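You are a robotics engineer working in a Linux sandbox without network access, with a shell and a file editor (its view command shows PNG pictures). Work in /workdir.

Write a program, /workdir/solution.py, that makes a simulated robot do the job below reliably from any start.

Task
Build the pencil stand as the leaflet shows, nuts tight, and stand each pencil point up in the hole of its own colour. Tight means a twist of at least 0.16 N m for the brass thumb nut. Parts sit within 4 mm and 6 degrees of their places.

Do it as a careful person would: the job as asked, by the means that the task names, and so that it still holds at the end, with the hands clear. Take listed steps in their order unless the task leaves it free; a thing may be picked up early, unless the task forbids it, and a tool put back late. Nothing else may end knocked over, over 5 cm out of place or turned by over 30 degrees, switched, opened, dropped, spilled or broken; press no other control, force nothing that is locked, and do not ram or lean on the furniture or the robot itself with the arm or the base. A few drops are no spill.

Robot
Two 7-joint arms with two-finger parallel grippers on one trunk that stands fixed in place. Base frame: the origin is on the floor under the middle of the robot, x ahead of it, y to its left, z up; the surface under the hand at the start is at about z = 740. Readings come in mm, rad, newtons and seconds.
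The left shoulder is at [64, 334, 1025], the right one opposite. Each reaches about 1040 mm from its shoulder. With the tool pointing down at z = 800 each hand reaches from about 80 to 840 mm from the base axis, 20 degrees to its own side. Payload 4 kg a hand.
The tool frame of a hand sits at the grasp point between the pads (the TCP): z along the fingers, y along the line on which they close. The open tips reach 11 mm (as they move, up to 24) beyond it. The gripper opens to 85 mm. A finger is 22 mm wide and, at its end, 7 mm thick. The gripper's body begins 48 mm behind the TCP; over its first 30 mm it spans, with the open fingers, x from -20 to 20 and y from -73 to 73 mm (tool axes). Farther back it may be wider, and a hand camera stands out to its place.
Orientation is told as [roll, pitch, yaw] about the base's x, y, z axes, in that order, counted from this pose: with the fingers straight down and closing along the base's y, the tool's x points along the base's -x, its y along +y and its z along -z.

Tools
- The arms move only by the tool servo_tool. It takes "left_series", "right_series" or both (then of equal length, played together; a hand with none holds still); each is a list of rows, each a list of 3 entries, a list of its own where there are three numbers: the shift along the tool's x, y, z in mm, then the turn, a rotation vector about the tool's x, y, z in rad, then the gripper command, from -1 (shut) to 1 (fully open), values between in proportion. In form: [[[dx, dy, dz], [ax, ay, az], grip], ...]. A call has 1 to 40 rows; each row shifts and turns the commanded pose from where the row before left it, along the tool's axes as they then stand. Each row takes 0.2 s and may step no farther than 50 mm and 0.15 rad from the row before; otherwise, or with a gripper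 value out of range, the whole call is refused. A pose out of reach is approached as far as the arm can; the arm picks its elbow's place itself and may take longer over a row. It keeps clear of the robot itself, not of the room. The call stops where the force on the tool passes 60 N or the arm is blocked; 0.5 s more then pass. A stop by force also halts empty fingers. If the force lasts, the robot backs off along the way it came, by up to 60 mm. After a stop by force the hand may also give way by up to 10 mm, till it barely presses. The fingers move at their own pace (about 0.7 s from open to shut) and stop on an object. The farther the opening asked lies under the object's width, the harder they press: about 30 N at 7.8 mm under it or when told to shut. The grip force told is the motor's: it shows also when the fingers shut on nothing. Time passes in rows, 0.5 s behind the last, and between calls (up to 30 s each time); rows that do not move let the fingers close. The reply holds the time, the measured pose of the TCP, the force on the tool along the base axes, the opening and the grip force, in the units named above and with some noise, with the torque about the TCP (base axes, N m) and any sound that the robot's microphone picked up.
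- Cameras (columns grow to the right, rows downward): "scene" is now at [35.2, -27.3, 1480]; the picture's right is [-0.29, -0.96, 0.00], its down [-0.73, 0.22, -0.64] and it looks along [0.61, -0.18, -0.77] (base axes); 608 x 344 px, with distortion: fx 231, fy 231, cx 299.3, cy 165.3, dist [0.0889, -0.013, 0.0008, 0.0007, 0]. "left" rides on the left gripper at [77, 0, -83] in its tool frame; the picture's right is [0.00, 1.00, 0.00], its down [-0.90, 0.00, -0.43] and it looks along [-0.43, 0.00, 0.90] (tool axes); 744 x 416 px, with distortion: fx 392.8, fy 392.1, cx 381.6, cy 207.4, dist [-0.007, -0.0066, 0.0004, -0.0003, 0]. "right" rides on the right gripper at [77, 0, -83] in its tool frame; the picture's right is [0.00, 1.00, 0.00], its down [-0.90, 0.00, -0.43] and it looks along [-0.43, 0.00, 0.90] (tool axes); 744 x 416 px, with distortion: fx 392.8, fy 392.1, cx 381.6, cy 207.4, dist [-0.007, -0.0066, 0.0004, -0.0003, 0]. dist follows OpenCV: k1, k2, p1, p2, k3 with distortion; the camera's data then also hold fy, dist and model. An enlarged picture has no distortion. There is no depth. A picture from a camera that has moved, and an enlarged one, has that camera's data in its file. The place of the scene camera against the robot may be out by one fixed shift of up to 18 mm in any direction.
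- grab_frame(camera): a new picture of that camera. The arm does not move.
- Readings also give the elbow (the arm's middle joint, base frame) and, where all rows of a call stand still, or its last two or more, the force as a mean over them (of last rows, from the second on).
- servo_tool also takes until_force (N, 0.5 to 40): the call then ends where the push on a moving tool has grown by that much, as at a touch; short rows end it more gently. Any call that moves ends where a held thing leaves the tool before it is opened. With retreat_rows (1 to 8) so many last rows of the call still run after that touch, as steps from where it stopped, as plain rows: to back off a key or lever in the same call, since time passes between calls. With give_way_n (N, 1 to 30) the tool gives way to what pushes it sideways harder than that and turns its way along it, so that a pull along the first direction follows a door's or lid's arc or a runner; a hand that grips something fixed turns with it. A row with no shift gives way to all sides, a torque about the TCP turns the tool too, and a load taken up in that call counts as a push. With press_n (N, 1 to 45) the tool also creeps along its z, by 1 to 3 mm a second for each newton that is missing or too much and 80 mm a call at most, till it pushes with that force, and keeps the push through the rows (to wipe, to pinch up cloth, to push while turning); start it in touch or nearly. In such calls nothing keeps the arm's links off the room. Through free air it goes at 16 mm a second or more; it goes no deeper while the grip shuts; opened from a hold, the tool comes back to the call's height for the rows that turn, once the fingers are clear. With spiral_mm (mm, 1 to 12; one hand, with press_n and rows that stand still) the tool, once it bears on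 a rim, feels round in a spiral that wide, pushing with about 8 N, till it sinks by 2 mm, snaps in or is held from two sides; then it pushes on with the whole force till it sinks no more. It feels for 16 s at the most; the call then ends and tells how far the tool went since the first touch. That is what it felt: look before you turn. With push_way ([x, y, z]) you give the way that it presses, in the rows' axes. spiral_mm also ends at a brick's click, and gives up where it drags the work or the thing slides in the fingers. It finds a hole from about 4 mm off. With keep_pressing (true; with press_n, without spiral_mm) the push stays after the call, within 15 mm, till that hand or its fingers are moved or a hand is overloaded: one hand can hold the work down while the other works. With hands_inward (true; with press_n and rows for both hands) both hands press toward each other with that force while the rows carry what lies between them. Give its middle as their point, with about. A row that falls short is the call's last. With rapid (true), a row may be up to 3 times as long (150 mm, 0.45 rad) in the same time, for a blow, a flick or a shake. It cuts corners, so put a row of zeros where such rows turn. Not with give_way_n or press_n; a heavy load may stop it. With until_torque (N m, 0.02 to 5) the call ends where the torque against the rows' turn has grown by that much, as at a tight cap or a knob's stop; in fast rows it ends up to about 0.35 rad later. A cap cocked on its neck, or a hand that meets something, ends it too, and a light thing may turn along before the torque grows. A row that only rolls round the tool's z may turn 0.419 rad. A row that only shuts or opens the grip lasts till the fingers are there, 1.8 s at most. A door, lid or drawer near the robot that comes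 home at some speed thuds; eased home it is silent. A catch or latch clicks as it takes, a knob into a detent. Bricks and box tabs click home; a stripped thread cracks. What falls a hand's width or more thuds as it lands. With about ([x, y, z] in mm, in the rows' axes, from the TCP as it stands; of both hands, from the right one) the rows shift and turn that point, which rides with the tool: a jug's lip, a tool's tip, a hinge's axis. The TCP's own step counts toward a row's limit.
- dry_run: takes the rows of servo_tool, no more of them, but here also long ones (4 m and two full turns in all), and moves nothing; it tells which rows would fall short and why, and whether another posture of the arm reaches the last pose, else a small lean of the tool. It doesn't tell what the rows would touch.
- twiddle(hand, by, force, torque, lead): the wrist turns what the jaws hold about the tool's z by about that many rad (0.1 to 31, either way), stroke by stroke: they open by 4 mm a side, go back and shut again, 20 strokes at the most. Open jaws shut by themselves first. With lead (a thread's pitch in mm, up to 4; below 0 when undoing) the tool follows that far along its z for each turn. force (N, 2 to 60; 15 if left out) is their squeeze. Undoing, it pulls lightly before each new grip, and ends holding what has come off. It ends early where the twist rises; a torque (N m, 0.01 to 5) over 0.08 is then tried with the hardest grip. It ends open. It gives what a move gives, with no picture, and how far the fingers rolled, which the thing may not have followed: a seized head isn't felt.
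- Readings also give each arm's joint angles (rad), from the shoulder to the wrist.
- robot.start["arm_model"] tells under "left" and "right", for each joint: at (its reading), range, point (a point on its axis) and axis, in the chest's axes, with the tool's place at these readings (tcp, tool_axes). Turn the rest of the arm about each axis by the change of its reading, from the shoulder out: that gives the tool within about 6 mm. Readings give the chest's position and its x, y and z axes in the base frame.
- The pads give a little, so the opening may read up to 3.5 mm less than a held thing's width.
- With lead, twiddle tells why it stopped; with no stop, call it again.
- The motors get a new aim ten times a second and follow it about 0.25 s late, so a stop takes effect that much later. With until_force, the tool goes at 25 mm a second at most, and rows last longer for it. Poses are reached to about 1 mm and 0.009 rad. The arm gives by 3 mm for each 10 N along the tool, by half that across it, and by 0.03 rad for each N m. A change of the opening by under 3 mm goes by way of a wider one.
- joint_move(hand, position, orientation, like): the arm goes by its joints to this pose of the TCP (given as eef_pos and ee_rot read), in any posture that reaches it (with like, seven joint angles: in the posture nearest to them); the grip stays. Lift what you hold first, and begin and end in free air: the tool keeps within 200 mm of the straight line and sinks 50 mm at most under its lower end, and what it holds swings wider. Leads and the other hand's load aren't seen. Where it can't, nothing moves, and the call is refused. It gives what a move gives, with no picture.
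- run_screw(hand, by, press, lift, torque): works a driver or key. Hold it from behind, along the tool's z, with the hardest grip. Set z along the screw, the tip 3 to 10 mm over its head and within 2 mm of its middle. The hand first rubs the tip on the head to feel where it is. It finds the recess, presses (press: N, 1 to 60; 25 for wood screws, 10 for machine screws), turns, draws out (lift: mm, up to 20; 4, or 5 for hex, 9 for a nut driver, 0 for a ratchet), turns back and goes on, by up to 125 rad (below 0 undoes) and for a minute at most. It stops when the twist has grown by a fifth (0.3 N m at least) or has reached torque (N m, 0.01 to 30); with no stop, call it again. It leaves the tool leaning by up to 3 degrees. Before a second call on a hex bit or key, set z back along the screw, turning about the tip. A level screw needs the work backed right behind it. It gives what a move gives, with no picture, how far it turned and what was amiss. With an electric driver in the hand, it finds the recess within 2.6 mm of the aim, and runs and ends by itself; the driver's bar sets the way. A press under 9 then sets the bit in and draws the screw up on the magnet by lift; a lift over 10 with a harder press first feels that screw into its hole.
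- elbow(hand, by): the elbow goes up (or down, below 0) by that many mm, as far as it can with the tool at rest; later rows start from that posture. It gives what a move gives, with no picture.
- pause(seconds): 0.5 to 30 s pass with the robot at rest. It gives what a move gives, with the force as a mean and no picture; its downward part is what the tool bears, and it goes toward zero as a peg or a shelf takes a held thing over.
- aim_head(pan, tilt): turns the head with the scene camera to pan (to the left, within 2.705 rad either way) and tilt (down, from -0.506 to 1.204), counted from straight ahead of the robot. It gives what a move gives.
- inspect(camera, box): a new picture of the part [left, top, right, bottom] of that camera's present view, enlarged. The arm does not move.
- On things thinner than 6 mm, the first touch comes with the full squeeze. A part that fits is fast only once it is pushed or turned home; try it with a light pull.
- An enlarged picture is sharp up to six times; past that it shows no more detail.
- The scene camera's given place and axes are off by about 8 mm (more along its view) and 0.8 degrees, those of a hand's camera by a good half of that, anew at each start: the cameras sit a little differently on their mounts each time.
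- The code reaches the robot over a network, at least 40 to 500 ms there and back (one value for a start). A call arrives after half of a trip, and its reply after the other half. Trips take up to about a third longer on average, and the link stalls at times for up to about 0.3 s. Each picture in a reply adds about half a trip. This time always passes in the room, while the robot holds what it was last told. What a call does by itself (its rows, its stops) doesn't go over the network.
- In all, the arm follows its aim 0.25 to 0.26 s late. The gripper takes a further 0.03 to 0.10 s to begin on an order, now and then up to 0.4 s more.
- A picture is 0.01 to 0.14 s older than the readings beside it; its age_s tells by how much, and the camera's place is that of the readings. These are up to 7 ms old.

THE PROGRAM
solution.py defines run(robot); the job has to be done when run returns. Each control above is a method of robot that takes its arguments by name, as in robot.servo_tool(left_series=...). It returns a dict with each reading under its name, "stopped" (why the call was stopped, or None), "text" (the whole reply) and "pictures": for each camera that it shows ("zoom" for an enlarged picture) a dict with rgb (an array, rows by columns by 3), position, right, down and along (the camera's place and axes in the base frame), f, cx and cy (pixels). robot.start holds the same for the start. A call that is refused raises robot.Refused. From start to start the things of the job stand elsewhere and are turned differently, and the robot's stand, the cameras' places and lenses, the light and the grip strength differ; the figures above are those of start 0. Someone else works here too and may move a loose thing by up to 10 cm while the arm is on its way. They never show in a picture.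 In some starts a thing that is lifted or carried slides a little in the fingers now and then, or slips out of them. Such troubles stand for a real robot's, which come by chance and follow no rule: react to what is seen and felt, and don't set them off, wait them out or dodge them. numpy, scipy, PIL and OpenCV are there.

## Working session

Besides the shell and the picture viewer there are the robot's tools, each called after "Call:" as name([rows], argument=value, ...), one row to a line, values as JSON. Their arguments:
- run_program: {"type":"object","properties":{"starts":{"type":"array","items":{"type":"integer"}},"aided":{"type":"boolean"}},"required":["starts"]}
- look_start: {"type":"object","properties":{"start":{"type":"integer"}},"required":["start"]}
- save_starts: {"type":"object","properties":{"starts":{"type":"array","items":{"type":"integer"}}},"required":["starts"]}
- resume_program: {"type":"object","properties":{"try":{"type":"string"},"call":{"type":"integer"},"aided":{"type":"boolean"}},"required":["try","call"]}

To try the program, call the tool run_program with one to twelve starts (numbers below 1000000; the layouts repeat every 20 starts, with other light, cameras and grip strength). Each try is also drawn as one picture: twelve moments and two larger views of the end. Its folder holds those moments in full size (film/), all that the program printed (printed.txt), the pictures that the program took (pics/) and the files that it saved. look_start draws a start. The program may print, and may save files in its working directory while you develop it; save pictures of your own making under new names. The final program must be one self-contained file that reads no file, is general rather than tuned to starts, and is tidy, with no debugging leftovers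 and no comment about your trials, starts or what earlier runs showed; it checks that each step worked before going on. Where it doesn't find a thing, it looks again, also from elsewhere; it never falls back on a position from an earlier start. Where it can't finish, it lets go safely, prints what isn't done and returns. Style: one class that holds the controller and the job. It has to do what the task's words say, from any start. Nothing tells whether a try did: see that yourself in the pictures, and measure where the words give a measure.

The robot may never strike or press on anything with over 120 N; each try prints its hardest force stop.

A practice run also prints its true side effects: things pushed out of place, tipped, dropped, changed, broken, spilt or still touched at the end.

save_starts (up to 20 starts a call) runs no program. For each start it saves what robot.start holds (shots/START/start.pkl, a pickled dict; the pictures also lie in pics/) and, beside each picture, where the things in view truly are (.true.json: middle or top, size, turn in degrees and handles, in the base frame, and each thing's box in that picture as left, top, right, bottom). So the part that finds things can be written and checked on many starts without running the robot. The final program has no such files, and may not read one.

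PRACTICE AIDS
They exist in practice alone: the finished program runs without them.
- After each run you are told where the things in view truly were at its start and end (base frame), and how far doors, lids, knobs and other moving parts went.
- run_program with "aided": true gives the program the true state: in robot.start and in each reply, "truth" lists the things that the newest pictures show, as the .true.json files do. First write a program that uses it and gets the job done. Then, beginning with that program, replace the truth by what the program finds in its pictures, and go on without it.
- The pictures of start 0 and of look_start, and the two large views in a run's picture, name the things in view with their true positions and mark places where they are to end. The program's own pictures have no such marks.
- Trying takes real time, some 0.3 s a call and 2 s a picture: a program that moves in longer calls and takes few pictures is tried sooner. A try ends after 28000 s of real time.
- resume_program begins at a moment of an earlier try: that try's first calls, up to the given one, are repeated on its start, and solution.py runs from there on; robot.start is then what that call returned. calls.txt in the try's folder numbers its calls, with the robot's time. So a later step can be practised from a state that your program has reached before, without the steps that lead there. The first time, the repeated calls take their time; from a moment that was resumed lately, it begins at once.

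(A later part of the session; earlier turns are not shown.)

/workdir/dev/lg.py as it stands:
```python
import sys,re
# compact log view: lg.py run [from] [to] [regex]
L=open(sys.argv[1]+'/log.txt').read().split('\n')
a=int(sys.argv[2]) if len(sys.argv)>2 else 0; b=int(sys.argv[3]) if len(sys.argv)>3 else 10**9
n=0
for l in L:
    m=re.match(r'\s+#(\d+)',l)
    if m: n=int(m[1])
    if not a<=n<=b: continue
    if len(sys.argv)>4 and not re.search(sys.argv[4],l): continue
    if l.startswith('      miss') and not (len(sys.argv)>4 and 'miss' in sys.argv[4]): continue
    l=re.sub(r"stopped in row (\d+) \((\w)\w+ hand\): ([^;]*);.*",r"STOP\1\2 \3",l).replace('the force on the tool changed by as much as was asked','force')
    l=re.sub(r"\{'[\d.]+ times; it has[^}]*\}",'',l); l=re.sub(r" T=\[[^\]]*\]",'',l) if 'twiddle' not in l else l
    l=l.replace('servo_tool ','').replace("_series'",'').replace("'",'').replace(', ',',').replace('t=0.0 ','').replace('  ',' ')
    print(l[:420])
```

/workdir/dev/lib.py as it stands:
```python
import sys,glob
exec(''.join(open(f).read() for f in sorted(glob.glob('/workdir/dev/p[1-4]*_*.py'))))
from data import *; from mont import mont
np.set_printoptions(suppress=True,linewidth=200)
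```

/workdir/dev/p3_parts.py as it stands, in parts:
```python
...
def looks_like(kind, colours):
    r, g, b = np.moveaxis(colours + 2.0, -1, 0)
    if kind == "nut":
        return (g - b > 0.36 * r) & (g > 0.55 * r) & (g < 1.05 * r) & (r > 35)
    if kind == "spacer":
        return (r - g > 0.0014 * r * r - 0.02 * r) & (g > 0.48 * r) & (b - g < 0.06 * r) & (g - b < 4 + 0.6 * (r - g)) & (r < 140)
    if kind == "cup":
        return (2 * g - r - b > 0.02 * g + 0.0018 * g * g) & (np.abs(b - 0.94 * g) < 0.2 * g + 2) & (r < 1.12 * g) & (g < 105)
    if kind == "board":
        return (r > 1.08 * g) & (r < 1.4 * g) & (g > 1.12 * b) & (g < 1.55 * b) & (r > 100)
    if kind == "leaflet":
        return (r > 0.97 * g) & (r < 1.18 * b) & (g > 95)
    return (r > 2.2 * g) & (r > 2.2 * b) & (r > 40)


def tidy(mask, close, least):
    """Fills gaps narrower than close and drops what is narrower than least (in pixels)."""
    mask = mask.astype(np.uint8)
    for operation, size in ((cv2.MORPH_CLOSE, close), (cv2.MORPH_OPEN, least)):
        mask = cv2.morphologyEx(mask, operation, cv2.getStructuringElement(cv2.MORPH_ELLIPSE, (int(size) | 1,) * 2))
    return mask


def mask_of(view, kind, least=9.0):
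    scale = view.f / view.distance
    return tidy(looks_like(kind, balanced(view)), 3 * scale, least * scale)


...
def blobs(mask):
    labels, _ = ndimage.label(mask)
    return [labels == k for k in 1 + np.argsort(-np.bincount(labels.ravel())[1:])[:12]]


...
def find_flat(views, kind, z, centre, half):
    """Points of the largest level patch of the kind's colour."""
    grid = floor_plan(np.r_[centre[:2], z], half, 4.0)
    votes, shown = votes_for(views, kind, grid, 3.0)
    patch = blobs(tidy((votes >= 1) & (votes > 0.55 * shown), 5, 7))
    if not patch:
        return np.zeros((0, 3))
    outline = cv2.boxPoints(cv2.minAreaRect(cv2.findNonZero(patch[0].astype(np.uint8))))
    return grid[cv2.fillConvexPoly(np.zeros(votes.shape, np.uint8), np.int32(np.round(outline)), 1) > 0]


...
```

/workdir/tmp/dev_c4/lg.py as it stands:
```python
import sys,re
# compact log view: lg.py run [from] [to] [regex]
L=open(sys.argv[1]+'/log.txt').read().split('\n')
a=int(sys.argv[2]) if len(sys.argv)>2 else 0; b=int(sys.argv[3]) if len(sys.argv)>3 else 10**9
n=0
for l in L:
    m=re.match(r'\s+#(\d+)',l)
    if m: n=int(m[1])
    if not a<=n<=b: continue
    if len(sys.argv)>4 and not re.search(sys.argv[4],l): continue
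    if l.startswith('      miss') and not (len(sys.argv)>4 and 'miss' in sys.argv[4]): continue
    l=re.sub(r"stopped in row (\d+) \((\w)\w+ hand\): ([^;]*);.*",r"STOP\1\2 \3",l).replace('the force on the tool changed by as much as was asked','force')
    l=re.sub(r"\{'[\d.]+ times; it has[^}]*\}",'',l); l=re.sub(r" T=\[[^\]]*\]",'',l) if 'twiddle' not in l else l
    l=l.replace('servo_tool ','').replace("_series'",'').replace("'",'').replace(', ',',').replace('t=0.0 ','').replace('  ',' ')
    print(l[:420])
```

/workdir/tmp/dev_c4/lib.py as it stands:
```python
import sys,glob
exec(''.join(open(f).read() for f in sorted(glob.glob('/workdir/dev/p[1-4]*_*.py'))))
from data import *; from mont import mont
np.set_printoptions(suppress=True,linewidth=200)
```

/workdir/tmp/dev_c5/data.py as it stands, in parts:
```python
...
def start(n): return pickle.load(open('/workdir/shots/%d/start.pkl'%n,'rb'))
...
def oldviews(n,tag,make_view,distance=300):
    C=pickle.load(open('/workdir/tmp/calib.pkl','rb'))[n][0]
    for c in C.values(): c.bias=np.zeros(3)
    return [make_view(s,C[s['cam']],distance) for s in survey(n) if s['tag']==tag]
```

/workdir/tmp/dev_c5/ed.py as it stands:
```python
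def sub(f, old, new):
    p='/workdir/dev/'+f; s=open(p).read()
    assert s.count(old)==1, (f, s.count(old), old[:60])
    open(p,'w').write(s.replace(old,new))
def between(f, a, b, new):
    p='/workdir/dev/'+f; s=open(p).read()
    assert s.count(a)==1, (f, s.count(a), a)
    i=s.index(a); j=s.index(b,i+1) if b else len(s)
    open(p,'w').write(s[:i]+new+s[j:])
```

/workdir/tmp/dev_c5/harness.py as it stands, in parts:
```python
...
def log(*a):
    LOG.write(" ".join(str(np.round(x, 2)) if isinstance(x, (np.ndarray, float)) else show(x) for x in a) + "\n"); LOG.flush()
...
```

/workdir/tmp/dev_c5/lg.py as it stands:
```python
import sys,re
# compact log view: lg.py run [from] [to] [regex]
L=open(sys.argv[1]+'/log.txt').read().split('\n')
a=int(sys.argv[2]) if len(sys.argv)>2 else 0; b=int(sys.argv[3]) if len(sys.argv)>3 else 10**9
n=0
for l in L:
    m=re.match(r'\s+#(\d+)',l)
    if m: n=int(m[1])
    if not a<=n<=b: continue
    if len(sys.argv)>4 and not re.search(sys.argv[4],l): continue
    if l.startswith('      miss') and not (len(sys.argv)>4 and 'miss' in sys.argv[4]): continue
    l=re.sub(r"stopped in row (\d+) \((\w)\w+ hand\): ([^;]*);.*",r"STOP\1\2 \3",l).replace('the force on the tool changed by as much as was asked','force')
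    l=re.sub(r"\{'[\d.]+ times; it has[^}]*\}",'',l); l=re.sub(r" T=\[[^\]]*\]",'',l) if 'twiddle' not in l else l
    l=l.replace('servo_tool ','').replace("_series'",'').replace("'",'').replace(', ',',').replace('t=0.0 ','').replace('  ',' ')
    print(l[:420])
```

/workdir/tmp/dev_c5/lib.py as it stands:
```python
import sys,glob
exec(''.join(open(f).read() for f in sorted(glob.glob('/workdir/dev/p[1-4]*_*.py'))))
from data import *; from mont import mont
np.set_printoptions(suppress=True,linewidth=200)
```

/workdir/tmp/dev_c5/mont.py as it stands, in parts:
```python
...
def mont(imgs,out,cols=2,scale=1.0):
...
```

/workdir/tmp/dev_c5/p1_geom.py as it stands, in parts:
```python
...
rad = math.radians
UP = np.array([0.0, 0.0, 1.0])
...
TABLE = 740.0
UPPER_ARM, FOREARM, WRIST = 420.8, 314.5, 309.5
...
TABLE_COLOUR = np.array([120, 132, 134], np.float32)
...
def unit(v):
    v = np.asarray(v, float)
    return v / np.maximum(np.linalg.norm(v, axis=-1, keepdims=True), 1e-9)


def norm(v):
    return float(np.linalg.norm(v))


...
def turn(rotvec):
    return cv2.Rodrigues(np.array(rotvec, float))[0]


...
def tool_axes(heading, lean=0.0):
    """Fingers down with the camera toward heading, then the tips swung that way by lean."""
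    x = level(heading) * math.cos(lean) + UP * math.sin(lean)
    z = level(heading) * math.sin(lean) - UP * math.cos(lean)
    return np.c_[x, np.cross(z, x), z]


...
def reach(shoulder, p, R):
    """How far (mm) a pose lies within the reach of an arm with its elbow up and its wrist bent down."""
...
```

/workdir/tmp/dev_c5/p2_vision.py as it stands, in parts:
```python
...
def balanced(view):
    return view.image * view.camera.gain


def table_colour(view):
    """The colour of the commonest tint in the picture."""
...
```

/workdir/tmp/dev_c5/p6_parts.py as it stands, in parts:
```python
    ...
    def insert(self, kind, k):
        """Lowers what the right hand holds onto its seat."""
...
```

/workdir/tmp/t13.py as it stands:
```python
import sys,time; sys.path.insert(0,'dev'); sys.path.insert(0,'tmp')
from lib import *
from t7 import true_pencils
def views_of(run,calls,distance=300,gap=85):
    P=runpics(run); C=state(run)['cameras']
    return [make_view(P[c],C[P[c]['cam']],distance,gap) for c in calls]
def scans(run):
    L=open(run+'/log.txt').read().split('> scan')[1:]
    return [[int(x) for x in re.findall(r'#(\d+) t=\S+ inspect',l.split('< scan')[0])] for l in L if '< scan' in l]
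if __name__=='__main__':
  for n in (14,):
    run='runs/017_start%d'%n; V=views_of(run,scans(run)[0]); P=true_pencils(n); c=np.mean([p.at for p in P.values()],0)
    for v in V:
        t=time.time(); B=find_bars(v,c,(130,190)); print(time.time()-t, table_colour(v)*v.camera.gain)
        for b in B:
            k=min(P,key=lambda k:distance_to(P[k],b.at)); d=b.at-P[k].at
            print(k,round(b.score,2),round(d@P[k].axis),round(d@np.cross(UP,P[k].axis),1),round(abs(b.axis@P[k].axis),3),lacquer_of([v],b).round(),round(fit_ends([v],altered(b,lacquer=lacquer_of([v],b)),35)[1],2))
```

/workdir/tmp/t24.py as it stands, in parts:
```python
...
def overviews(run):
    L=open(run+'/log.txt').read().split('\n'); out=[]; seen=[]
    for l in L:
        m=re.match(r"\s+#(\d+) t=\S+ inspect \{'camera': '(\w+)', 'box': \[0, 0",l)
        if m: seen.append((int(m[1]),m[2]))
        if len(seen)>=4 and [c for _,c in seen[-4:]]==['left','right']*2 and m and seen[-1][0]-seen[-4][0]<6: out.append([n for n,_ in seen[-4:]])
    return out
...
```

```bash
cd /workdir; cat dev/pm.py dev/data.py; for n in 0 23 39 24 27 28; do echo == $n; python3 dev/lg.py runs/018_start$n 0 9999 '^(TRAY|> locate)|inspect' | cut -c1-110 | grep -A5 -m1 '> locate' ; done
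```

```text
import sys,cv2
sys.path.insert(0,'/workdir/dev'); from mont import mont; from data import runpics
# pm.py run calls(a-b,c,..) cols scale : montage of the run's pictures (by call number)
P=runpics(sys.argv[1]); out=[]
for part in sys.argv[2].split(','):
    a,b=(part.split('-')*2)[:2]
    for n in P:
        if int(a)<=n<=int(b):
            im=P[n]['rgb']; cv2.putText(im,str(n),(5,25),0,.9,(255,255,0),2); out.append(im)
mont(out,'/workdir/tmp/m.png',int(sys.argv[3]),float(sys.argv[4]))
import pickle,glob,json,re,numpy as np
def survey(n):
    d=[g for g in glob.glob('/workdir/runs/0*_start%d/shots.pkl'%n) if g.split('/')[-2][:3] in('009','010','011')][0]
    return pickle.load(open(d,'rb'))
def truths():
    T={}
    for l in open('/workdir/tmp/truths.txt'):
        if l.startswith('=='): n=int(l.split()[2]); T[n]=[]
        else:
            m=re.match(r'\s+([a-z ]+) (\[.*?\]) (\[.*?\]) (\S+) (\S+)',l)
            if m: T[n].append((m[1],np.array(eval(m[2])),float(m[4]),m[5]))
    return T
def start(n): return pickle.load(open('/workdir/shots/%d/start.pkl'%n,'rb'))
import cv2
def runpics(run):
    """call number -> picture dict (with cam)"""
    L=[(int(m[1]),m[2]) for m in re.finditer(r"#(\d+) t=\S+ inspect \{'camera': '(\w+)'",open(run+'/log.txt').read())]
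    fs=sorted(glob.glob(run+'/pics/*_zoom.json'),key=lambda f:int(f.split('/')[-1].split('_')[0]))
    fs=fs[len(fs)-len(L):] if len(fs)>len(L) else fs
    class Lazy(dict):
        def __missing__(s,k):
            if k=='rgb': return cv2.imread(s['file'])[...,::-1].copy()
            raise KeyError(k)
    return {n:Lazy(json.load(open(f)),cam=c,file=f[:-4]+'png') for (n,c),f in zip(L,fs)}
def state(run): return pickle.load(open(run+'/state.pkl','rb'))
def oldviews(n,tag,make_view,distance=300):
    C=pickle.load(open('/workdir/tmp/calib.pkl','rb'))[n][0]
    for c in C.values(): c.bias=np.zeros(3)
    return [make_view(s,C[s['cam']],distance) for s in survey(n) if s['tag']==tag]
== 0
> locate [0,0] 
 #208 inspect {camera: right,box: [0,0,744,416]} 
 #210 inspect {camera: right,box: [0,0,744,416]} 
 #212 inspect {camera: right,box: [0,0,744,416]} 
 #214 inspect {camera: right,box: [0,0,744,416]} 
TRAY [ 680.98 -520.34 756. ] [228. 156.  0.] [<pencil [ 676.3 -556.  760. ] [ 0.996 -0.087 0.  ] 0.73>,<pencil
== 23
> locate [0,0] 
 #212 inspect {camera: right,box: [0,0,744,416]} 
 #214 inspect {camera: right,box: [0,0,744,416]} 
 #216 inspect {camera: right,box: [0,0,744,416]} 
 #218 inspect {camera: right,box: [0,0,744,416]} 
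TRAY [ 532. -562. 756.] [60. 68. 0.] [<pencil [ 599.7 -519.7 760. ] [-1.   0.008 0.  ] 0.37>] [<bluepencil [ 5
== 39
> locate [0,0] 
 #182 inspect {camera: right,box: [0,0,744,416]} 
 #184 inspect {camera: right,box: [0,0,744,416]} 
 #186 inspect {camera: right,box: [0,0,744,416]} 
 #188 inspect {camera: right,box: [0,0,744,416]} 
TRAY [ 618.57 -548.06 756. ] [204. 128.  0.] [<pencil [ 630.9 -621.2 760. ] [0.977 0.211 0.  ] 0.75>,<pencil [
== 24
> locate [0,0] 
 #217 inspect {camera: right,box: [0,0,744,416]} 
 #219 inspect {camera: right,box: [0,0,744,416]} 
 #221 inspect {camera: right,box: [0,0,744,416]} 
 #223 inspect {camera: right,box: [0,0,744,416]} 
TRAY [ 598.2 -445.08 756. ] [212. 224.  0.] [<pencil [ 585.3 -579.2 760. ] [ 0.996 -0.085 0.  ] 0.8>,<pencil [
== 27
> locate [0,0] 
 #250 inspect {camera: right,box: [0,0,744,416]} 
 #252 inspect {camera: right,box: [0,0,744,416]} 
 #254 inspect {camera: right,box: [0,0,744,416]} 
 #256 inspect {camera: right,box: [0,0,744,416]} 
TRAY [ 556. -508. 756.] [80. 68. 0.] [<pencil [ 607.8 -465.1 760. ] [1.  0.014 0.  ] 0.67>,<pencil [ 612.2 -48
== 28
> locate [0,0] 
 #201 inspect {camera: right,box: [0,0,744,416]} 
 #203 inspect {camera: right,box: [0,0,744,416]} 
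 #205 inspect {camera: right,box: [0,0,744,416]} 
 #207 inspect {camera: right,box: [0,0,744,416]} 
TRAY [ 634.02 -482.28 756. ] [200. 124.  0.] [<pencil [ 632. -465.8 760. ] [0.998 0.068 0.  ] 0.72>,<pencil [ 
```

```bash
cd /workdir; cat > tmp/t30.py <<'E'
import sys; sys.path.insert(0,'dev'); sys.path.insert(0,'tmp')
from lib import *
from t13 import views_of
ims=[]
for n,c in ((23,212),(27,250),(39,182)):
    V=views_of('runs/018_start%d'%n,[c,c+2],460)
    for v in V:
        v.image *= np.clip(TABLE_COLOUR.mean() / (table_colour(v) * v.camera.gain).mean(), 0.75, 1.3)
        im=np.clip(balanced(v),0,255).astype(np.uint8); m=mask_of(v,'tray',3.0)
        ims+= [im, np.dstack([m*255]*3)]
mont(ims,'tmp/m.png',4,0.62)
E
python3 tmp/t30.py
```

```text
(no output)
```

View /workdir/tmp/m.png

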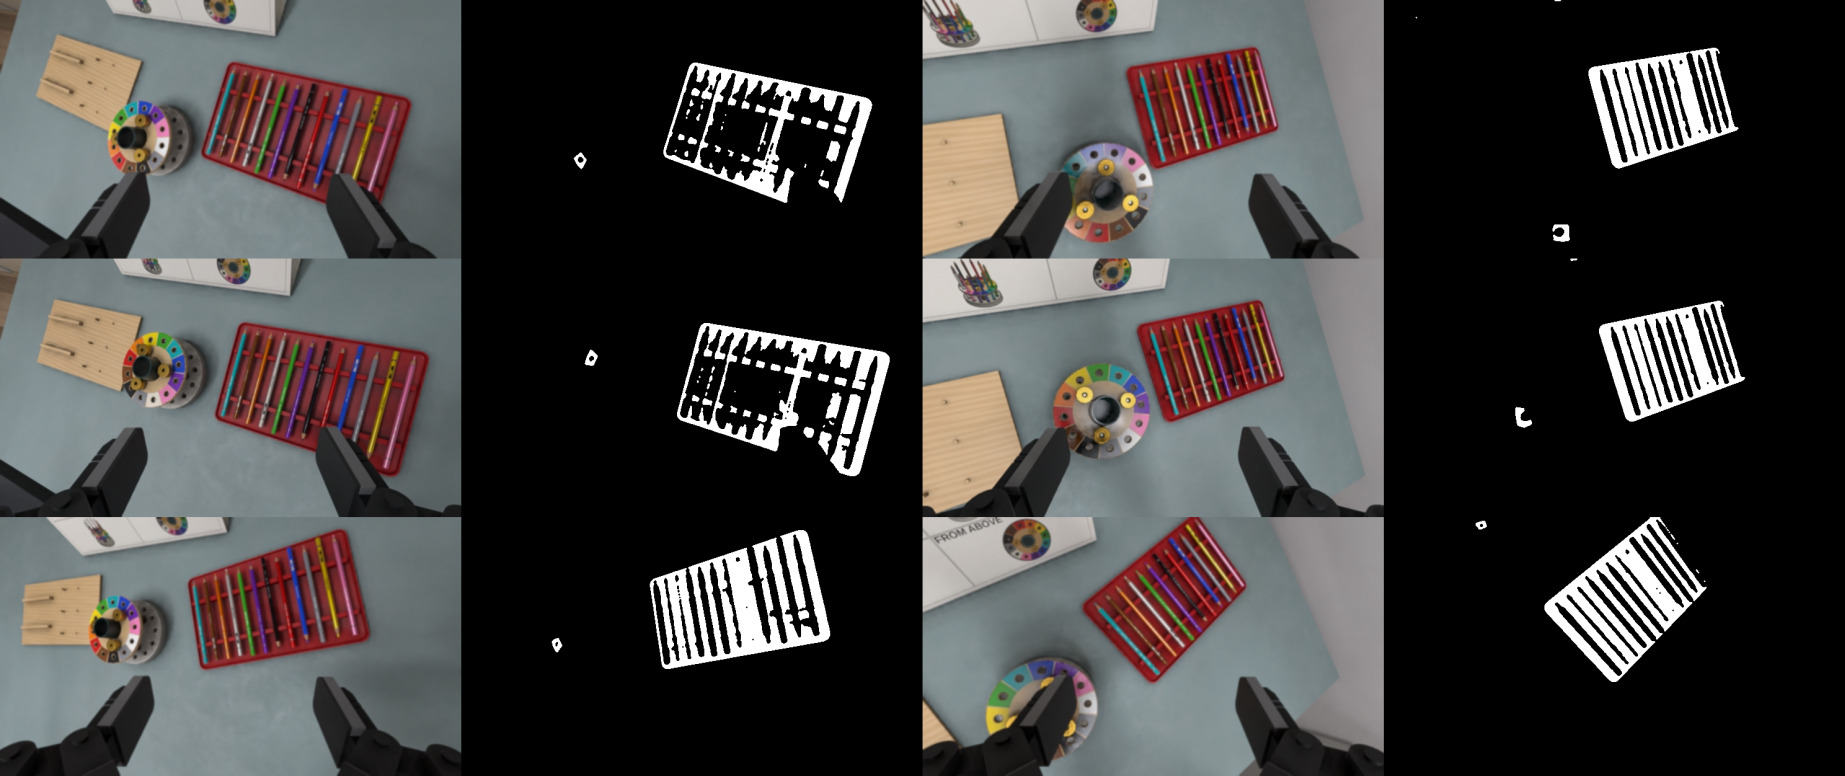

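```bash
cd /workdir; cat > tmp/e1.py <<'E'
import sys; sys.path.insert(0,'dev')
from ed import *
sub('p3_parts.py','return (r > 2.2 * g) & (r > 2.2 * b) & (r > 40)','''if kind == "table":
        return (r > 0.8 * g) & (r < 0.97 * g) & (np.abs(b - g) < 0.09 * g) & (g > 75)
    return (r > 1.6 * g) & (np.abs(g - b) < 0.13 * r) & (r > 40)''')
sub('p3_parts.py','patch = blobs(tidy((votes >= 1) & (votes > 0.55 * shown), 5, 7))','patch = blobs(tidy((votes >= 1) & (votes > 0.55 * shown), 7, 7))')
E
python3 tmp/e1.py
cat > tmp/t31.py <<'E'
import sys; sys.path.insert(0,'dev'); sys.path.insert(0,'tmp')
from lib import *
from t13 import views_of
from t24 import overviews
def rect(p):
    if not len(p): return None
    (x,y),(a,b),t=cv2.minAreaRect(p[:,:2].astype(np.float32)); return (round(x),round(y),round(min(a,b)),round(max(a,b)))
centre=np.array([600,-130,0])
for n in range(20):
    V=oldviews(n,'wide',make_view,450)
    print(n,rect(find_flat(V,'tray',TABLE+16,centre-[0,300,0],(300,400))),rect(find_flat(V, "board", TABLE + 8, centre, (300, 500))))
for run in sorted(glob.glob('runs/018*')):
    o=overviews(run)
    out=[rect(find_flat(views_of(run,c,450),'tray',TABLE+16,centre-[0,300,0],(300,400))) for c in o[:3]]
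    L=open(run+'/log.txt').read().split('\nTRAY')[:-1]
    for l in L:
        c=[int(x) for x in re.findall(r'#(\d+) t=\S+ inspect',l)][-4:]
        for cc,d in ((c[:2],460),(c[2:],340)):
            V=views_of(run,cc,d)
            for v in V: v.image *= np.clip(TABLE_COLOUR.mean() / (table_colour(v) * v.camera.gain).mean(), 0.75, 1.3)
            out.append(('s%d'%d,rect(find_flat(V,'tray',TABLE+16,np.array([600,-500,0]),330))))
    print(run,out)
E
python3 tmp/t31.py
```

```text
0 (686, -465, 205, 321) (628, 56, 176, 244)
1 (600, -483, 200, 322) (588, 30, 176, 208)
2 (607, -454, 203, 316) (588, 32, 176, 212)
3 (598, -452, 196, 316) (579, 28, 184, 220)
4 (592, -487, 201, 320) (586, 34, 180, 216)
5 (612, -481, 202, 320) (596, 32, 176, 212)
6 (674, -490, 204, 320) (636, 34, 176, 216)
7 (606, -474, 196, 320) (588, 32, 176, 212)
8 (632, -476, 200, 324) (586, 30, 180, 208)
9 (637, -476, 203, 320) (582, 20, 180, 204)
10 (594, -464, 196, 316) (586, 36, 180, 220)
11 (614, -508, 196, 260) (592, -26, 180, 213)
12 (591, -480, 202, 324) (586, 32, 180, 212)
13 (620, -538, 200, 224) (586, -68, 180, 212)
14 (678, -486, 204, 321) (638, 36, 180, 220)
15 (608, -491, 201, 326) (588, 30, 176, 208)
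16 (640, -471, 200, 322) (638, 32, 180, 212)
17 (632, -463, 201, 322) (596, 25, 188, 212)
18 (606, -468, 198, 319) (575, 68, 183, 208)
19 (612, -523, 200, 302) (622, 4, 180, 212)
runs/018_start0 [(686, -450, 200, 293), (685, -418, 200, 220), ('s460', (686, -468, 200, 314)), ('s340', (686, -470, 200, 314)), ('s460', (686, -471, 201, 316)), ('s340', (684, -476, 200, 305)), ('s460', (684, -480, 201, 304)), ('s340', (686, -468, 200, 310)), ('s460', (686, -470, 201, 318)), ('s340', (685, -472, 200, 313))]
runs/018_start21 [(602, -462, 200, 277), (604, -404, 148, 192), (600, -420, 172, 201)]
runs/018_start23 [(598, -446, 196, 296), (600, -388, 180, 192), ('s460', (598, -458, 200, 312)), ('s340', (590, -466, 188, 296)), ('s460', (598, -468, 192, 292)), ('s340', (598, -466, 192, 296)), ('s460', (598, -466, 192, 296)), ('s340', (598, -460, 192, 308))]
runs/018_start24 [(598, -464, 201, 273), ('s460', (594, -492, 200, 314)), ('s340', (594, -492, 200, 314)), ('s460', (594, -492, 200, 314)), ('s340', (594, -492, 200, 314)), ('s460', (594, -492, 200, 314)), ('s340', (594, -494, 201, 310))]
runs/018_start27 [(610, -450, 196, 272), (608, -400, 164, 192), ('s460', (608, -476, 196, 308)), ('s340', (606, -478, 192, 304)), ('s460', (610, -478, 192, 312)), ('s340', (609, -482, 198, 304)), ('s460', (610, -478, 192, 312)), ('s340', (608, -486, 200, 304)), ('s460', (608, -480, 196, 308)), ('s340', (608, -480, 196, 308)), ('s460', (610, -480, 192, 308)), ('s340', (608, -478, 196, 304))]
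runs/018_start28 [(632, -450, 200, 274), (628, -424, 200, 212), ('s460', (634, -478, 200, 313)), ('s340', (634, -478, 200, 313)), ('s460', (634, -478, 200, 313)), ('s340', (634, -484, 200, 301)), ('s460', (635, -486, 200, 296)), ('s340', (634, -485, 200, 304)), ('s460', (634, -486, 200, 305)), ('s340', (634, -483, 200, 304)), ('s460', (634, -485, 200, 304)), ('s340', (634, -478, 200, 313))]
runs/018_start33 [(622, -502, 152, 188), (678, -456, 44, 84), (624, -470, 100, 201)]
runs/018_start34 [(674, -459, 192, 267), (674, -460, 196, 264)]
runs/018_start35 [(612, -466, 201, 274), (618, -402, 140, 201), (612, -432, 200, 205)]
runs/018_start37 [(634, -450, 197, 302), (626, -402, 197, 201), (627, -424, 196, 249)]
runs/018_start38 [(610, -452, 201, 288), (603, -410, 196, 200), (603, -410, 196, 200)]
runs/018_start39 [(606, -482, 202, 216), ('s460', (616, -534, 196, 315)), ('s340', (614, -533, 197, 318)), ('s460', (615, -534, 199, 315)), ('s340', (614, -534, 200, 315)), ('s460', (614, -532, 201, 317)), ('s340', (614, -532, 200, 310)), ('s460', (614, -528, 199, 310)), ('s340', (614, -530, 201, 313)), ('s460', (614, -528, 199, 310)), ('s340', (612, -530, 196, 315))]
```

```bash
cd /workdir; grep -h -E "TEXT|TWIDDLE" runs/018_start*/log.txt | grep -v -i spiral | grep -E "roll|TWIDDLE" | sed -E 's/[0-9]+\.[0-9]+/N/g' | cut -c1-400 | sort | uniq -c | sort -rn | head -20; python3 dev/lg.py runs/018_start23 95 135 'twiddle|TWIDDLE|TEXT|STAND|TOUCH' | cut -c1-330
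```

```text
     73 TWIDDLE N -N
     43      TEXT fingers rolled: N | strokes: 6
     11      TEXT fingers rolled: N | strokes: 5 | stopped: the twist at the wrist rose to the torque asked for
     10      TEXT fingers rolled: N | strokes: 4 | stopped: the twist at the wrist rose to the torque asked for
      8      TEXT fingers rolled: N | strokes: 0 | stopped: the jaws are shut, and hold nothing
      3 TWIDDLE N N
      2      TEXT fingers rolled: N | strokes: 2 | stopped: the grip shut on nothing
      1      TEXT fingers rolled: N | strokes: 7
      1      TEXT fingers rolled: N | strokes: 3 | stopped: the grip shut on nothing
STAND 0.62 [ 0.4 -0.69 -0.  0.38]
STAND 0.62 [-1.22 0.24 0.  -0.35]
TOUCH [ 0.21 -0.12 5.8 ]
TOUCH [ 0.21 -0.12 5.8 ]
TOUCH [ 0.21 -0.12 5.8 ]
 #110 t=283.0 twiddle {hand: right,by: 31,force: 15,torque: 0.22,lead: 1.0} right p=[541.7,-211.2,857.4] F=[-0.9,0.9,0.5] T=[-0.01,0.01,0.04] w=34.5 ff=0.0 j=[0.8,0.8,1.0,1.6,-0.7,1.1,-3.0] {fingers rolled: 16.232,strokes: 6}
   TEXT fingers rolled: 16.232 | strokes: 6
TWIDDLE 16.23 -4.0
 #111 t=353.1 twiddle {hand: right,by: 31,force: 15,torque: 0.22,lead: 1.0} right p=[541.4,-211.2,855.5] F=[0.8,0.6,-0.3] T=[0.0,0.0,-0.03] w=34.5 ff=0.0 j=[0.8,0.8,0.9,1.6,-0.7,1.0,-3.0] {fingers rolled: 15.708,strokes: 6}
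   TEXT fingers rolled: 15.708 | strokes: 6
TWIDDLE 31.94 -2.09
 #112 t=392.5 twiddle {hand: right,by: 31,force: 15,torque: 0.22,lead: 1.0} right p=[541.7,-210.6,854.7] F=[-0.2,-0.7,-0.3] T=[-0.03,-0.01,0.02] w=34.5 ff=0.0 j=[0.7,0.7,0.7,1.6,-0.5,1.0,-2.2] {stopped: the twist at the wrist rose to the torque asked for,fingers rolled: 5.864,strokes: 4}
   TEXT fingers rolled: 5.864 | strokes: 4 | stopped: the twist at the wrist rose to the torque asked for
TWIDDLE 37.8 -1.3
STAND 0.6 [ 2.38 -0.29 -0.  -0.24]
STAND 0.55 [-1.1  0.75 -0.  0.24]
TOUCH [ 0.88 -0.55 5.8 ]
TOUCH [ 0.88 -0.55 5.8 ]
TOUCH [ 0.88 -0.55 5.8 ]
 #131 t=480.9 twiddle {hand: right,by: 31,force: 15,torque: 0.22,lead: 1.0} right p=[482.8,-230.3,857.2] F=[0.5,-0.5,-0.9] T=[0.04,0.01,0.01] w=35.4 ff=0.1 j=[0.9,0.7,1.1,1.9,-0.8,1.0,-3.1] {fingers rolled: 16.406,strokes: 6}
   TEXT fingers rolled: 16.406 | strokes: 6
TWIDDLE 16.41 -3.21
 #132 t=550.4 twiddle {hand: right,by: 31,force: 15,torque: 0.22,lead: 1.0} right p=[483.2,-230.6,855.7] F=[-0.1,0.3,-0.7] T=[0.01,0.03,0.0] w=34.4 ff=0.0 j=[0.9,0.8,1.1,1.8,-0.8,1.0,-3.1] {fingers rolled: 15.708,strokes: 6}
   TEXT fingers rolled: 15.708 | strokes: 6
TWIDDLE 32.11 -1.71
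 #133 t=588.7 twiddle {hand: right,by: 31,force: 15,torque: 0.22,lead: 1.0} right p=[483.3,-230.4,855.0] F=[-0.8,0.8,0.0] T=[0.02,0.03,0.01] w=34.4 ff=0.0 j=[0.8,0.6,0.8,1.8,-0.6,0.9,-2.3] {stopped: the twist at the wrist rose to the torque asked for,fingers rolled: 5.864,strokes: 4}
   TEXT fingers rolled: 5.864 | strokes: 4 | stopped: the twist at the wrist rose to the torque asked for
TWIDDLE 37.98 -1.0
STAND 0.68 [ 0.56 -1.65 -0.  0.14]
```

```bash
cd /workdir; cat > tmp/t32.py <<'E'
import sys; sys.path.insert(0,'dev'); sys.path.insert(0,'tmp')
from lib import *
for n in range(20):
    s=start(n); print(n,s['left_eef_pos'],np.round(s['left_joint angles'],1),s['right_eef_pos'],np.round(s['right_joint angles'],1),s['chest position'])
sh=np.array([64,-334,1025.])
def elbow(p,R):
    span = p - WRIST * R[:, 2] - sh
    d, side = norm(span), unit(np.cross(UP, span))
    bend = math.acos(np.clip((FOREARM ** 2 + d * d - UPPER_ARM ** 2) / (2 * FOREARM * d), -1, 1))
    forearm = turn(side * bend) @ span / d
    return round(d), round((span - FOREARM * forearm) @ np.cross(side, UP)), round(reach(sh,p,R))
for p,l in (((420,-520,1080),15),((440,-330,1080),0),((520,-560,1080),15),((520,-560,1060),5),((500,-560,1060),0),((540,-580,1080),10),((410,-480,1000),0),((370,-480,1000),0)):
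    print(p,l,elbow(np.array(p,float),tool_axes(rad(20),rad(l))))
E
python3 tmp/t32.py
```

```text
0 [376.2, 10.2, 1034.6] [ 0.7  0.4 -0.1  1.5  0.   1.3  2.3] [477.3, -496.6, 1083.0] [ 0.2  0.4  0.9  1.4 -0.3  1.5 -2.5] [-0.0, -0.0, 1024.9]
1 [373.3, -45.1, 1046.6] [ 0.9  0.4  0.1  1.3 -0.   1.4  2.3] [477.3, -581.4, 1027.6] [-0.2  0.5  0.5  1.4 -0.2  1.4 -2.4] [0.0, 0.1, 1024.7]
2 [375.4, 24.0, 1006.6] [ 0.8  0.3 -0.   1.6  0.   1.2  2.4] [458.3, -547.0, 1039.4] [-0.1  0.4  0.7  1.5 -0.2  1.4 -2.4] [0.1, 0.1, 1024.7]
3 [376.1, -11.2, 1006.9] [ 0.6  0.4 -0.3  1.5  0.1  1.3  2.2] [426.8, -430.1, 1095.5] [ 0.4  0.2  0.8  1.5 -0.1  1.5 -2.7] [-0.1, 0.1, 1024.8]
4 [373.8, -43.2, 1056.8] [ 0.9  0.4  0.1  1.3 -0.1  1.4  2.3] [448.0, -532.9, 984.8] [-0.   0.4  0.6  1.6 -0.2  1.2 -2.4] [0.3, -0.0, 1024.8]
5 [375.7, -20.1, 1000.9] [ 0.8  0.4 -0.1  1.5  0.1  1.3  2.3] [441.8, -503.6, 1065.3] [ 0.2  0.3  0.9  1.5 -0.2  1.4 -2.5] [0.1, -0.0, 1024.6]
6 [374.9, 30.6, 1011.0] [ 0.7  0.3 -0.1  1.6  0.   1.2  2.4] [483.9, -491.3, 1021.9] [ 0.2  0.4  0.8  1.5 -0.3  1.3 -2.5] [-0.0, -0.2, 1024.9]
7 [376.3, 1.0, 1017.6] [ 0.8  0.4 -0.1  1.5  0.   1.3  2.3] [482.8, -577.1, 1013.8] [-0.2  0.5  0.5  1.4 -0.2  1.3 -2.4] [-0.1, -0.1, 1024.7]
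8 [376.2, 4.2, 1030.3] [ 0.9  0.4  0.1  1.5 -0.1  1.3  2.4] [500.8, -561.5, 1038.7] [-0.1  0.5  0.7  1.3 -0.3  1.4 -2.4] [-0.0, 0.1, 1024.8]
9 [374.7, 32.0, 1036.5] [ 0.7  0.3 -0.1  1.5  0.   1.3  2.4] [444.3, -442.3, 1052.8] [ 0.4  0.3  0.9  1.6 -0.2  1.4 -2.6] [-0.2, -0.1, 1024.9]
10 [376.2, 0.7, 1057.0] [ 0.9  0.4  0.1  1.4 -0.1  1.4  2.4] [504.2, -506.9, 991.8] [ 0.1  0.5  0.7  1.5 -0.3  1.3 -2.5] [-0.1, -0.2, 1024.7]
11 [375.0, -32.0, 1005.1] [ 0.6  0.5 -0.3  1.4  0.1  1.3  2.2] [447.8, -506.8, 1074.1] [ 0.1  0.3  0.7  1.5 -0.2  1.4 -2.5] [0.1, -0.2, 1024.7]
12 [541.7, -43.6, 1071.3] [ 0.7  0.8  0.1  0.6 -0.   1.8  2.5] [458.9, -524.7, 1055.8] [ 0.   0.4  0.7  1.4 -0.2  1.4 -2.5] [-0.1, 0.1, 1024.9]
13 [373.7, -44.2, 1021.7] [ 0.9  0.4  0.1  1.4 -0.   1.3  2.3] [456.8, -630.2, 1059.4] [-0.4  0.5  0.4  1.2 -0.2  1.5 -2.3] [0.0, 0.1, 1024.8]
14 [375.9, -22.1, 988.4] [ 0.6  0.5 -0.3  1.5  0.1  1.2  2.2] [535.3, -528.7, 989.1] [-0.   0.6  0.6  1.3 -0.3  1.3 -2.5] [0.0, 0.1, 1024.9]
15 [376.3, -2.1, 990.0] [ 0.8  0.4  0.   1.5 -0.   1.2  2.3] [462.0, -388.5, 1015.6] [ 0.8  0.5  1.4  1.7 -0.6  1.4 -2.4] [0.0, -0.0, 1024.9]
16 [376.0, -4.8, 1039.2] [ 0.7  0.4 -0.1  1.4  0.   1.4  2.3] [438.1, -446.3, 1061.2] [ 0.5  0.3  1.   1.6 -0.3  1.4 -2.6] [-0.0, 0.0, 1024.7]
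17 [375.5, 23.0, 1028.5] [ 0.5  0.4 -0.4  1.5  0.2  1.3  2.2] [516.8, -546.7, 1025.1] [-0.   0.6  0.8  1.3 -0.4  1.4 -2.4] [0.0, -0.2, 1024.8]
18 [375.8, -14.4, 1084.3] [ 0.8  0.4 -0.   1.3  0.   1.5  2.3] [441.8, -417.0, 1009.1] [ 0.7  0.5  1.4  1.7 -0.5  1.4 -2.3] [0.2, -0.0, 1024.8]
19 [373.8, -44.7, 999.8] [ 0.7  0.5 -0.3  1.4  0.2  1.3  2.1] [378.9, -531.6, 1060.9] [-0.1  0.2  0.6  1.6 -0.1  1.4 -2.5] [-0.2, -0.2, 1024.9]
(420, -520, 1080) 15 (500, 45, -35)
(440, -330, 1080) 0 (524, 66, -14)
(520, -560, 1080) 15 (578, 146, 66)
(520, -560, 1060) 5 (599, 178, 98)
(500, -560, 1060) 0 (600, 179, 93)
(540, -580, 1080) 10 (617, 187, 102)
(410, -480, 1000) 0 (471, 88, 8)
(370, -480, 1000) 0 (443, 54, -26)
```

```bash
cd /workdir; for r in runs/018*; do echo == $r; grep -h "Trouble" $r/printed.txt | grep -v "at the end" | cut -c1-130 | uniq -c | head -8; done; cat > tmp/t33.py <<'E'
import re,glob,numpy as np
for run in sorted(glob.glob('runs/018*')):
    out=[]
    for l in open(run+'/log.txt'):
        m=re.match(r"LOAD (\S+) <(\w+) \[(.*?)\] \[(.*?)\] \S+ <\w+ \[(.*?)\] \[(.*?)\]",l)
        if m:
            a,b,c,d=[np.array(m[i].split(),float) for i in (3,4,5,6)]
            if np.linalg.norm(a-c)>1.5 or np.linalg.norm(b-d)>0.03: out.append((m[2],m[1],(a-c).round(1).tolist(),round(np.linalg.norm(b-d),2)))
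    g=[re.sub(r'\s+',' ',l[6:].strip()) for l in open(run+'/log.txt') if l.startswith('GAUGE') and np.linalg.norm(np.array(re.findall(r'\[(.*?)\]',l)[0].split(),float))>1.8]
    print(run[5:],out,g)
E
python3 tmp/t33.py
```

```text
== runs/018_start0
      1 Trouble with nut 1: the nut slipped out of the right hand.
      1 Trouble with nut 1: a hand was stopped on its way: stopped in row 1 (right hand): the held thing left the tool; the commanded pose
      1 Trouble with the yellow pencil: the pencil has moved.
== runs/018_start21
      1 Trouble with spacer 3: the spacer did not go home.
      1 Trouble with ring 1: the ring did not go home.
      1 Trouble with ring 1: the right hand was stopped: stopped in row 1 (right hand): the force on the tool passed its limit at 64 N (th
      4 Trouble with ring 1: no ring is to be seen.
== runs/018_start23
      1 Trouble with nut 3: the nut did not get tight.
== runs/018_start24
== runs/018_start27
      1 Trouble with spacer 2: the spacer did not go home.
== runs/018_start28
      1 Trouble with cup 1: the cup slipped out of the right hand.
      1 Trouble with cup 1: a hand was stopped on its way: stopped in row 1 (right hand): the held thing left the tool; the commanded pose
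      1 Trouble with the red pencil: it found no way there; nothing moved.
== runs/018_start33
      1 Trouble with nut 2: the nut did not get tight.
      1 Trouble with nut 2: the nut is not where it was.
      2 Trouble with nut 2: the fingers did not close on the nut.
      1 Trouble with nut 2: the nut is not where it was.
      1 Trouble with nut 2: the fingers did not close on the nut.
== runs/018_start34
      6 Trouble with base 1: a hand was stopped on its way: right hand out of reach, approached as far as the arm can.
== runs/018_start35
      1 Trouble with ring 1: the ring slipped out of the right hand.
      1 Trouble with ring 1: the ring did not go home.
      4 Trouble with ring 1: the ring is not where it was.
== runs/018_start37
      1 Trouble with ring 1: the ring did not go home.
      5 Trouble with ring 1: the ring is not where it was.
== runs/018_start38
      1 Trouble with nut 2: the nut slipped out of the right hand.
      2 Trouble with cup 1: the cup is not where it was.
      2 Trouble with cup 1: no cup is to be seen.
      1 Trouble with cup 1: the cup is not where it was.
      1 Trouble with cup 1: no cup is to be seen.
== runs/018_start39
018_start0 [('spacer', '1.0', [-1.1, -0.4, 1.5], np.float64(0.01)), ('ring', '0.7', [-2.4, -1.8, 1.1], np.float64(0.01)), ('nut', '0.94', [0.2, -0.7, -2.0], np.float64(0.01)), ('cup', '0.95', [1.5, -1.3, -2.0], np.float64(0.02))] ['1.0 [-1.32 0. 2.37] [-1.39 0. 2.37]', '1.0 [-0.5 0. -1.87] [-0.75 0. -1.87]', '1.0 [-1.24 0. 2.68] [-1.23 0. 2.68]', '1.0 [ 0.24 0. -1.82] [-0.46 0. -1.82]', '1.0 [-0.68 0. -2.49] [-0.51 0. -2.49]', '0.92 [-0.35 0. -2.03] [-0.4 0. -2.03]', '1.0 [-1.43 0. 3.36] [-1.13 0. 3.36]']
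018_start21 [('ring', '0.63', [-2.9, 0.2, 2.3], np.float64(0.0))] []
018_start23 [('spacer', '1.0', [1.2, -0.2, 1.1], np.float64(0.0)), ('ring', '0.68', [-0.7, -1.4, 1.2], np.float64(0.0)), ('nut', '0.92', [1.1, -0.3, -1.1], np.float64(0.01)), ('cup', '0.78', [-0.3, -1.0, 0.4], np.float64(0.09))] ['1.0 [-0.65 0. -1.73] [-0.35 0. -1.73]', '1.0 [-1.16 0. 1.52] [-0.99 0. 1.52]', '1.0 [-0.46 0. -2.1 ] [-0.1 0. -2.1]', '0.9 [-0.46 0. -2.02] [-0.38 0. -2.02]', '0.95 [-1.1 0. 1.57] [-0.63 0. 1.57]', '1.0 [-0.7 0. -1.72] [-0.53 0. -1.72]']
018_start24 [('ring', '0.67', [-1.2, 1.3, 1.8], np.float64(0.0)), ('nut', '0.92', [0.6, 1.5, -1.9], np.float64(0.0))] ['1.0 [-2.66 0. -0.63] [ 0.78 0. -0.6 ]']
018_start27 [('spacer', '0.97', [0.3, 0.8, 2.2], np.float64(0.04)), ('ring', '0.66', [-1.6, 2.0, 0.5], np.float64(0.01)), ('nut', '0.91', [1.1, 1.1, -1.2], np.float64(0.01))] ['1.0 [ 0.37 0. -2.05] [ 0.17 0. -2.05]', '1.0 [ 0.14 0. -2.78] [-0.09 0. -2.78]', '1.0 [ 0.52 0. -2.68] [-0.02 0. -2.68]', '0.95 [ 0.32 0. -2.03] [-0.24 0. -2.03]', '1.0 [ 1. 0. -1.58] [ 0.46 0. -1.57]']
018_start28 [('spacer', '1.0', [-1.2, 0.7, 1.1], np.float64(0.0)), ('ring', '0.66', [-2.3, 2.1, 1.3], np.float64(0.01)), ('nut', '0.97', [-0.3, 0.3, -0.5], np.float64(0.03)), ('nut', '1.0', [0.6, 1.2, -1.2], np.float64(0.01)), ('nut', '0.92', [0.7, 0.6, -1.2], np.float64(0.01)), ('cup', '0.96', [1.1, 1.0, 1.4], np.float64(0.07))] []
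018_start33 [('spacer', '1.0', [-1.2, 0.8, 1.0], np.float64(0.0)), ('spacer', '1.0', [-0.5, 1.8, -0.2], np.float64(0.0)), ('ring', '0.64', [-2.4, 1.1, 2.0], np.float64(0.01)), ('nut', '0.99', [0.0, 1.3, 2.9], np.float64(0.01)), ('nut', '0.97', [-1.0, 1.6, -0.1], np.float64(0.02))] []
018_start34 [] []
018_start35 [('spacer', '0.95', [-2.7, -0.9, -1.5], np.float64(0.0)), ('spacer', '0.98', [-1.2, -1.5, 0.7], np.float64(0.01)), ('ring', '0.7', [0.5, 1.7, 0.8], np.float64(0.0))] []
018_start37 [] []
018_start38 [('spacer', '1.0', [-0.7, 1.5, 0.0], np.float64(0.01)), ('ring', '0.61', [-2.3, 0.6, 1.0], np.float64(0.01)), ('nut', '0.93', [1.8, 1.6, -1.5], np.float64(0.01)), ('nut', '0.88', [2.4, 0.6, -1.7], np.float64(0.01)), ('nut', '0.94', [1.4, 0.9, -0.9], np.float64(0.01))] []
018_start39 [('spacer', '1.0', [-1.5, 0.3, 0.0], np.float64(0.0)), ('nut', '0.92', [0.6, 0.3, -1.7], np.float64(0.01)), ('nut', '0.9', [1.1, 0.4, -2.1], np.float64(0.01)), ('nut', '0.91', [0.7, 0.4, -1.6], np.float64(0.01)), ('cup', '0.84', [-1.1, 0.4, -1.5], np.float64(0.01))] ['1.0 [-0.8 0. 1.82] [-1.45 0. 1.82]', '1.0 [-3.33 0. -1.13] [-1.4 0. -1.12]', '1.0 [-1.6 0. 2.1] [-2.09 0. 2.1 ]']
```

```bash
cd /workdir; python3 dev/lg.py runs/019_start23 0 999 '^(TRY|TOUCH|ROLLED|PULL|BACK)' | cut -c1-70 | tr '\n' '|' | sed 's/TRY/\nTRY/g' | cut -c1-330; echo; for r in runs/018*; do grep -h TWIDDLE $r/log.txt | awk '{printf "%s:%s ", $2,$3}'; echo; done; ls runs/018_start35/*.pkl runs/018_start37/*.pkl
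```

```text
TRY [0,0] 8 {}|TOUCH [-1.12 0.72 8. ]|ROLLED [0.82 1.28 5.3 ] [ 0.  0.01 -1. ]|PULL True [0.8 1.2 5.3]|PULL True [0.83 0.84 5.5 ]|BACK [ 1.08 -0.15 6.1 ]|PULL False [-0.6  0.58 11.3 ]|
TRY [0,0] 4 {}|TOUCH [-0.28 0.48 6. ]|ROLLED [-0.87 0.81 5.4 ] [-0.01 0.01 -1. ]|PULL True [-0.87 0.81 5.4 ]|PULL True [-0.87 0.8  5.4 ]|BACK [0.2 0.19 6.21]|PULL False [-0.12 1.78 10.21]|
TRY [1.50,0] 8 {}|TOUCH [1.34 0.52 8.11]|ROLLED [ 1.72 -1.34 8. ] [-0. 0. -1.]|PULL True [ 1.65 -1.26 8. ]|PULL False [ 0.35 -1.36 12.1 ]|
TRY [-1.50,0] 8 {}|TOUCH [-0.48 0.  6.01]|ROLLED [-0.62 0.86 5.1 ] [-0. 0. -1.]|PULL True [-0.63 0.88 5.1 ]|PULL True [-0.59 0.79 5.1 ]|BACK [-0.7 -0.01 5.81]|PULL False [-2.22 0.35 10.11]|
TRY [0,1.50] 8 {}|TOUCH [-0.4  0.98 5.81]|ROLLED [-0.63 1.9  5.3 ] [-0.01 0.01 -1. ]|PULL True [-0.74 1.84 5.3 ]|PULL True [-0.74 1.84 5.3 ]|BACK [-0.42 0.7  5.61]|PULL False [-0.73 0.71 9.51]|
TRY [0,-1.50] 8 {}|TOUCH [-0.22 -1.  7.61]|ROLLED [ 1.13 -1.43 7.61] [-0.01 0.  -1. ]|PULL True [ 1.05 -1.93 7.61]|PULL False [ 0.55 -0.93 12.21]|
TRY [0,0] 8 {give_way_n: 2}|TOUCH [-0.2 -0.36 7.71]|ROLLED [-0.38 3.1  5.11] [ 0.01 0.01 -1. ]|PULL True [-0.39 3.04 5.11]|PULL True [-0.35 2.95 5.11]|BACK [-0.21 0.93 6.01]|PULL False [-1.45 2.54 10.72]|
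TRY [1.50,0] 8 {give_way_n: 2}|TOUCH [1.03 0.13 7.72]|ROLLED [ 1.74 -0.95 7.61] [-0.01 0.  -1. ]|PULL True [ 1.76 -1.16 7.61]|PULL False [ 0.36 -1.26 11.91]|
TRY [-1.50,0] 8 {give_way_n: 2}|TOUCH [-2.15 0.42 7.52]|ROLLED [-0.08 1.56 4.71] [-0.  0.01 -1. ]|PULL True [-0.18 1.59 4.71]|PULL True [-0.08 0.79 4.81]|BACK [0.55 0.28 6.62]|PULL False [-0.96 1.19 10.32]|
TRY [0,1.50] 8 {give_way_n: 2}|TOUCH [0.2 1.91 7.32]|ROLLED [1.13 0.14 7.42] [-0. 0. -1.]|PULL True [0.93 0.16 7.42]|PULL False [ 0.53 1.26 11.52]|
TRY [0,-1.50] 8 {give_way_n: 2}|TOUCH [ 0.62 -1.61 7.33]|ROLLED [ 1.14 -4.11 7.32] [-0.01 0.01 -1. ]|PULL False [ 0.9 -3.42 8.72]|PULL False [ 0.84 -3.41 13.52]|

15.88:-4.42 31.59:-1.71 37.93:-1.19 16.06:-4.22 31.59:-2.63 38.1:-1.29 16.06:-4.15 31.59:-2.94 38.1:-2.05 

16.23:-4.0 31.94:-2.09 37.8:-1.3 16.41:-3.21 32.11:-1.71 37.98:-1.0 3.66:-4.4 3.66:-4.4 3.66:-4.4 3.66:-4.4 3.66:-4.4 16.23:-2.84 31.94:-0.34 37.8:-0.72 
16.06:-4.6 31.59:-2.0 37.87:-1.52 16.23:-1.61 31.94:1.59 38.28:-0.6 16.06:-2.39 31.76:-0.2 38.28:0.39 
16.06:-3.99 31.76:-3.49 37.38:-5.8 16.06:-3.61 31.76:-1.31 37.63:-0.79 16.23:-3.33 31.94:-2.51 37.8:-1.98 
15.71:-2.9 31.24:-1.3 37.75:-0.7 15.9:-4.01 31.43:-2.2 37.94:-1.0 15.88:-3.2 31.42:-0.8 38.61:-0.3 
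15.71:-5.19 31.24:-3.09 37.73:-2.6 3.32:-2.4 3.32:-2.4 3.32:-2.4 3.32:-2.4 3.32:-2.4 



16.06:-2.7 31.59:-1.4 38.08:-0.0 16.06:-3.91 31.59:-1.7 37.89:-1.02 16.06:-2.2 31.76:-0.81 37.61:0.28 
16.06:-3.8 31.76:-2.0 37.61:-1.6 16.23:-4.3 31.94:-4.0 37.79:-3.5 16.06:-2.8 31.76:-0.4 37.61:-0.1 
runs/018_start35/state.pkl
runs/018_start35/state_174.pkl
runs/018_start35/state_22.pkl
runs/018_start35/state_41.pkl
runs/018_start35/state_61.pkl
runs/018_start35/state_79.pkl
runs/018_start37/state.pkl
runs/018_start37/state_167.pkl
runs/018_start37/state_22.pkl
runs/018_start37/state_42.pkl
runs/018_start37/state_61.pkl
runs/018_start37/state_80.pkl
```

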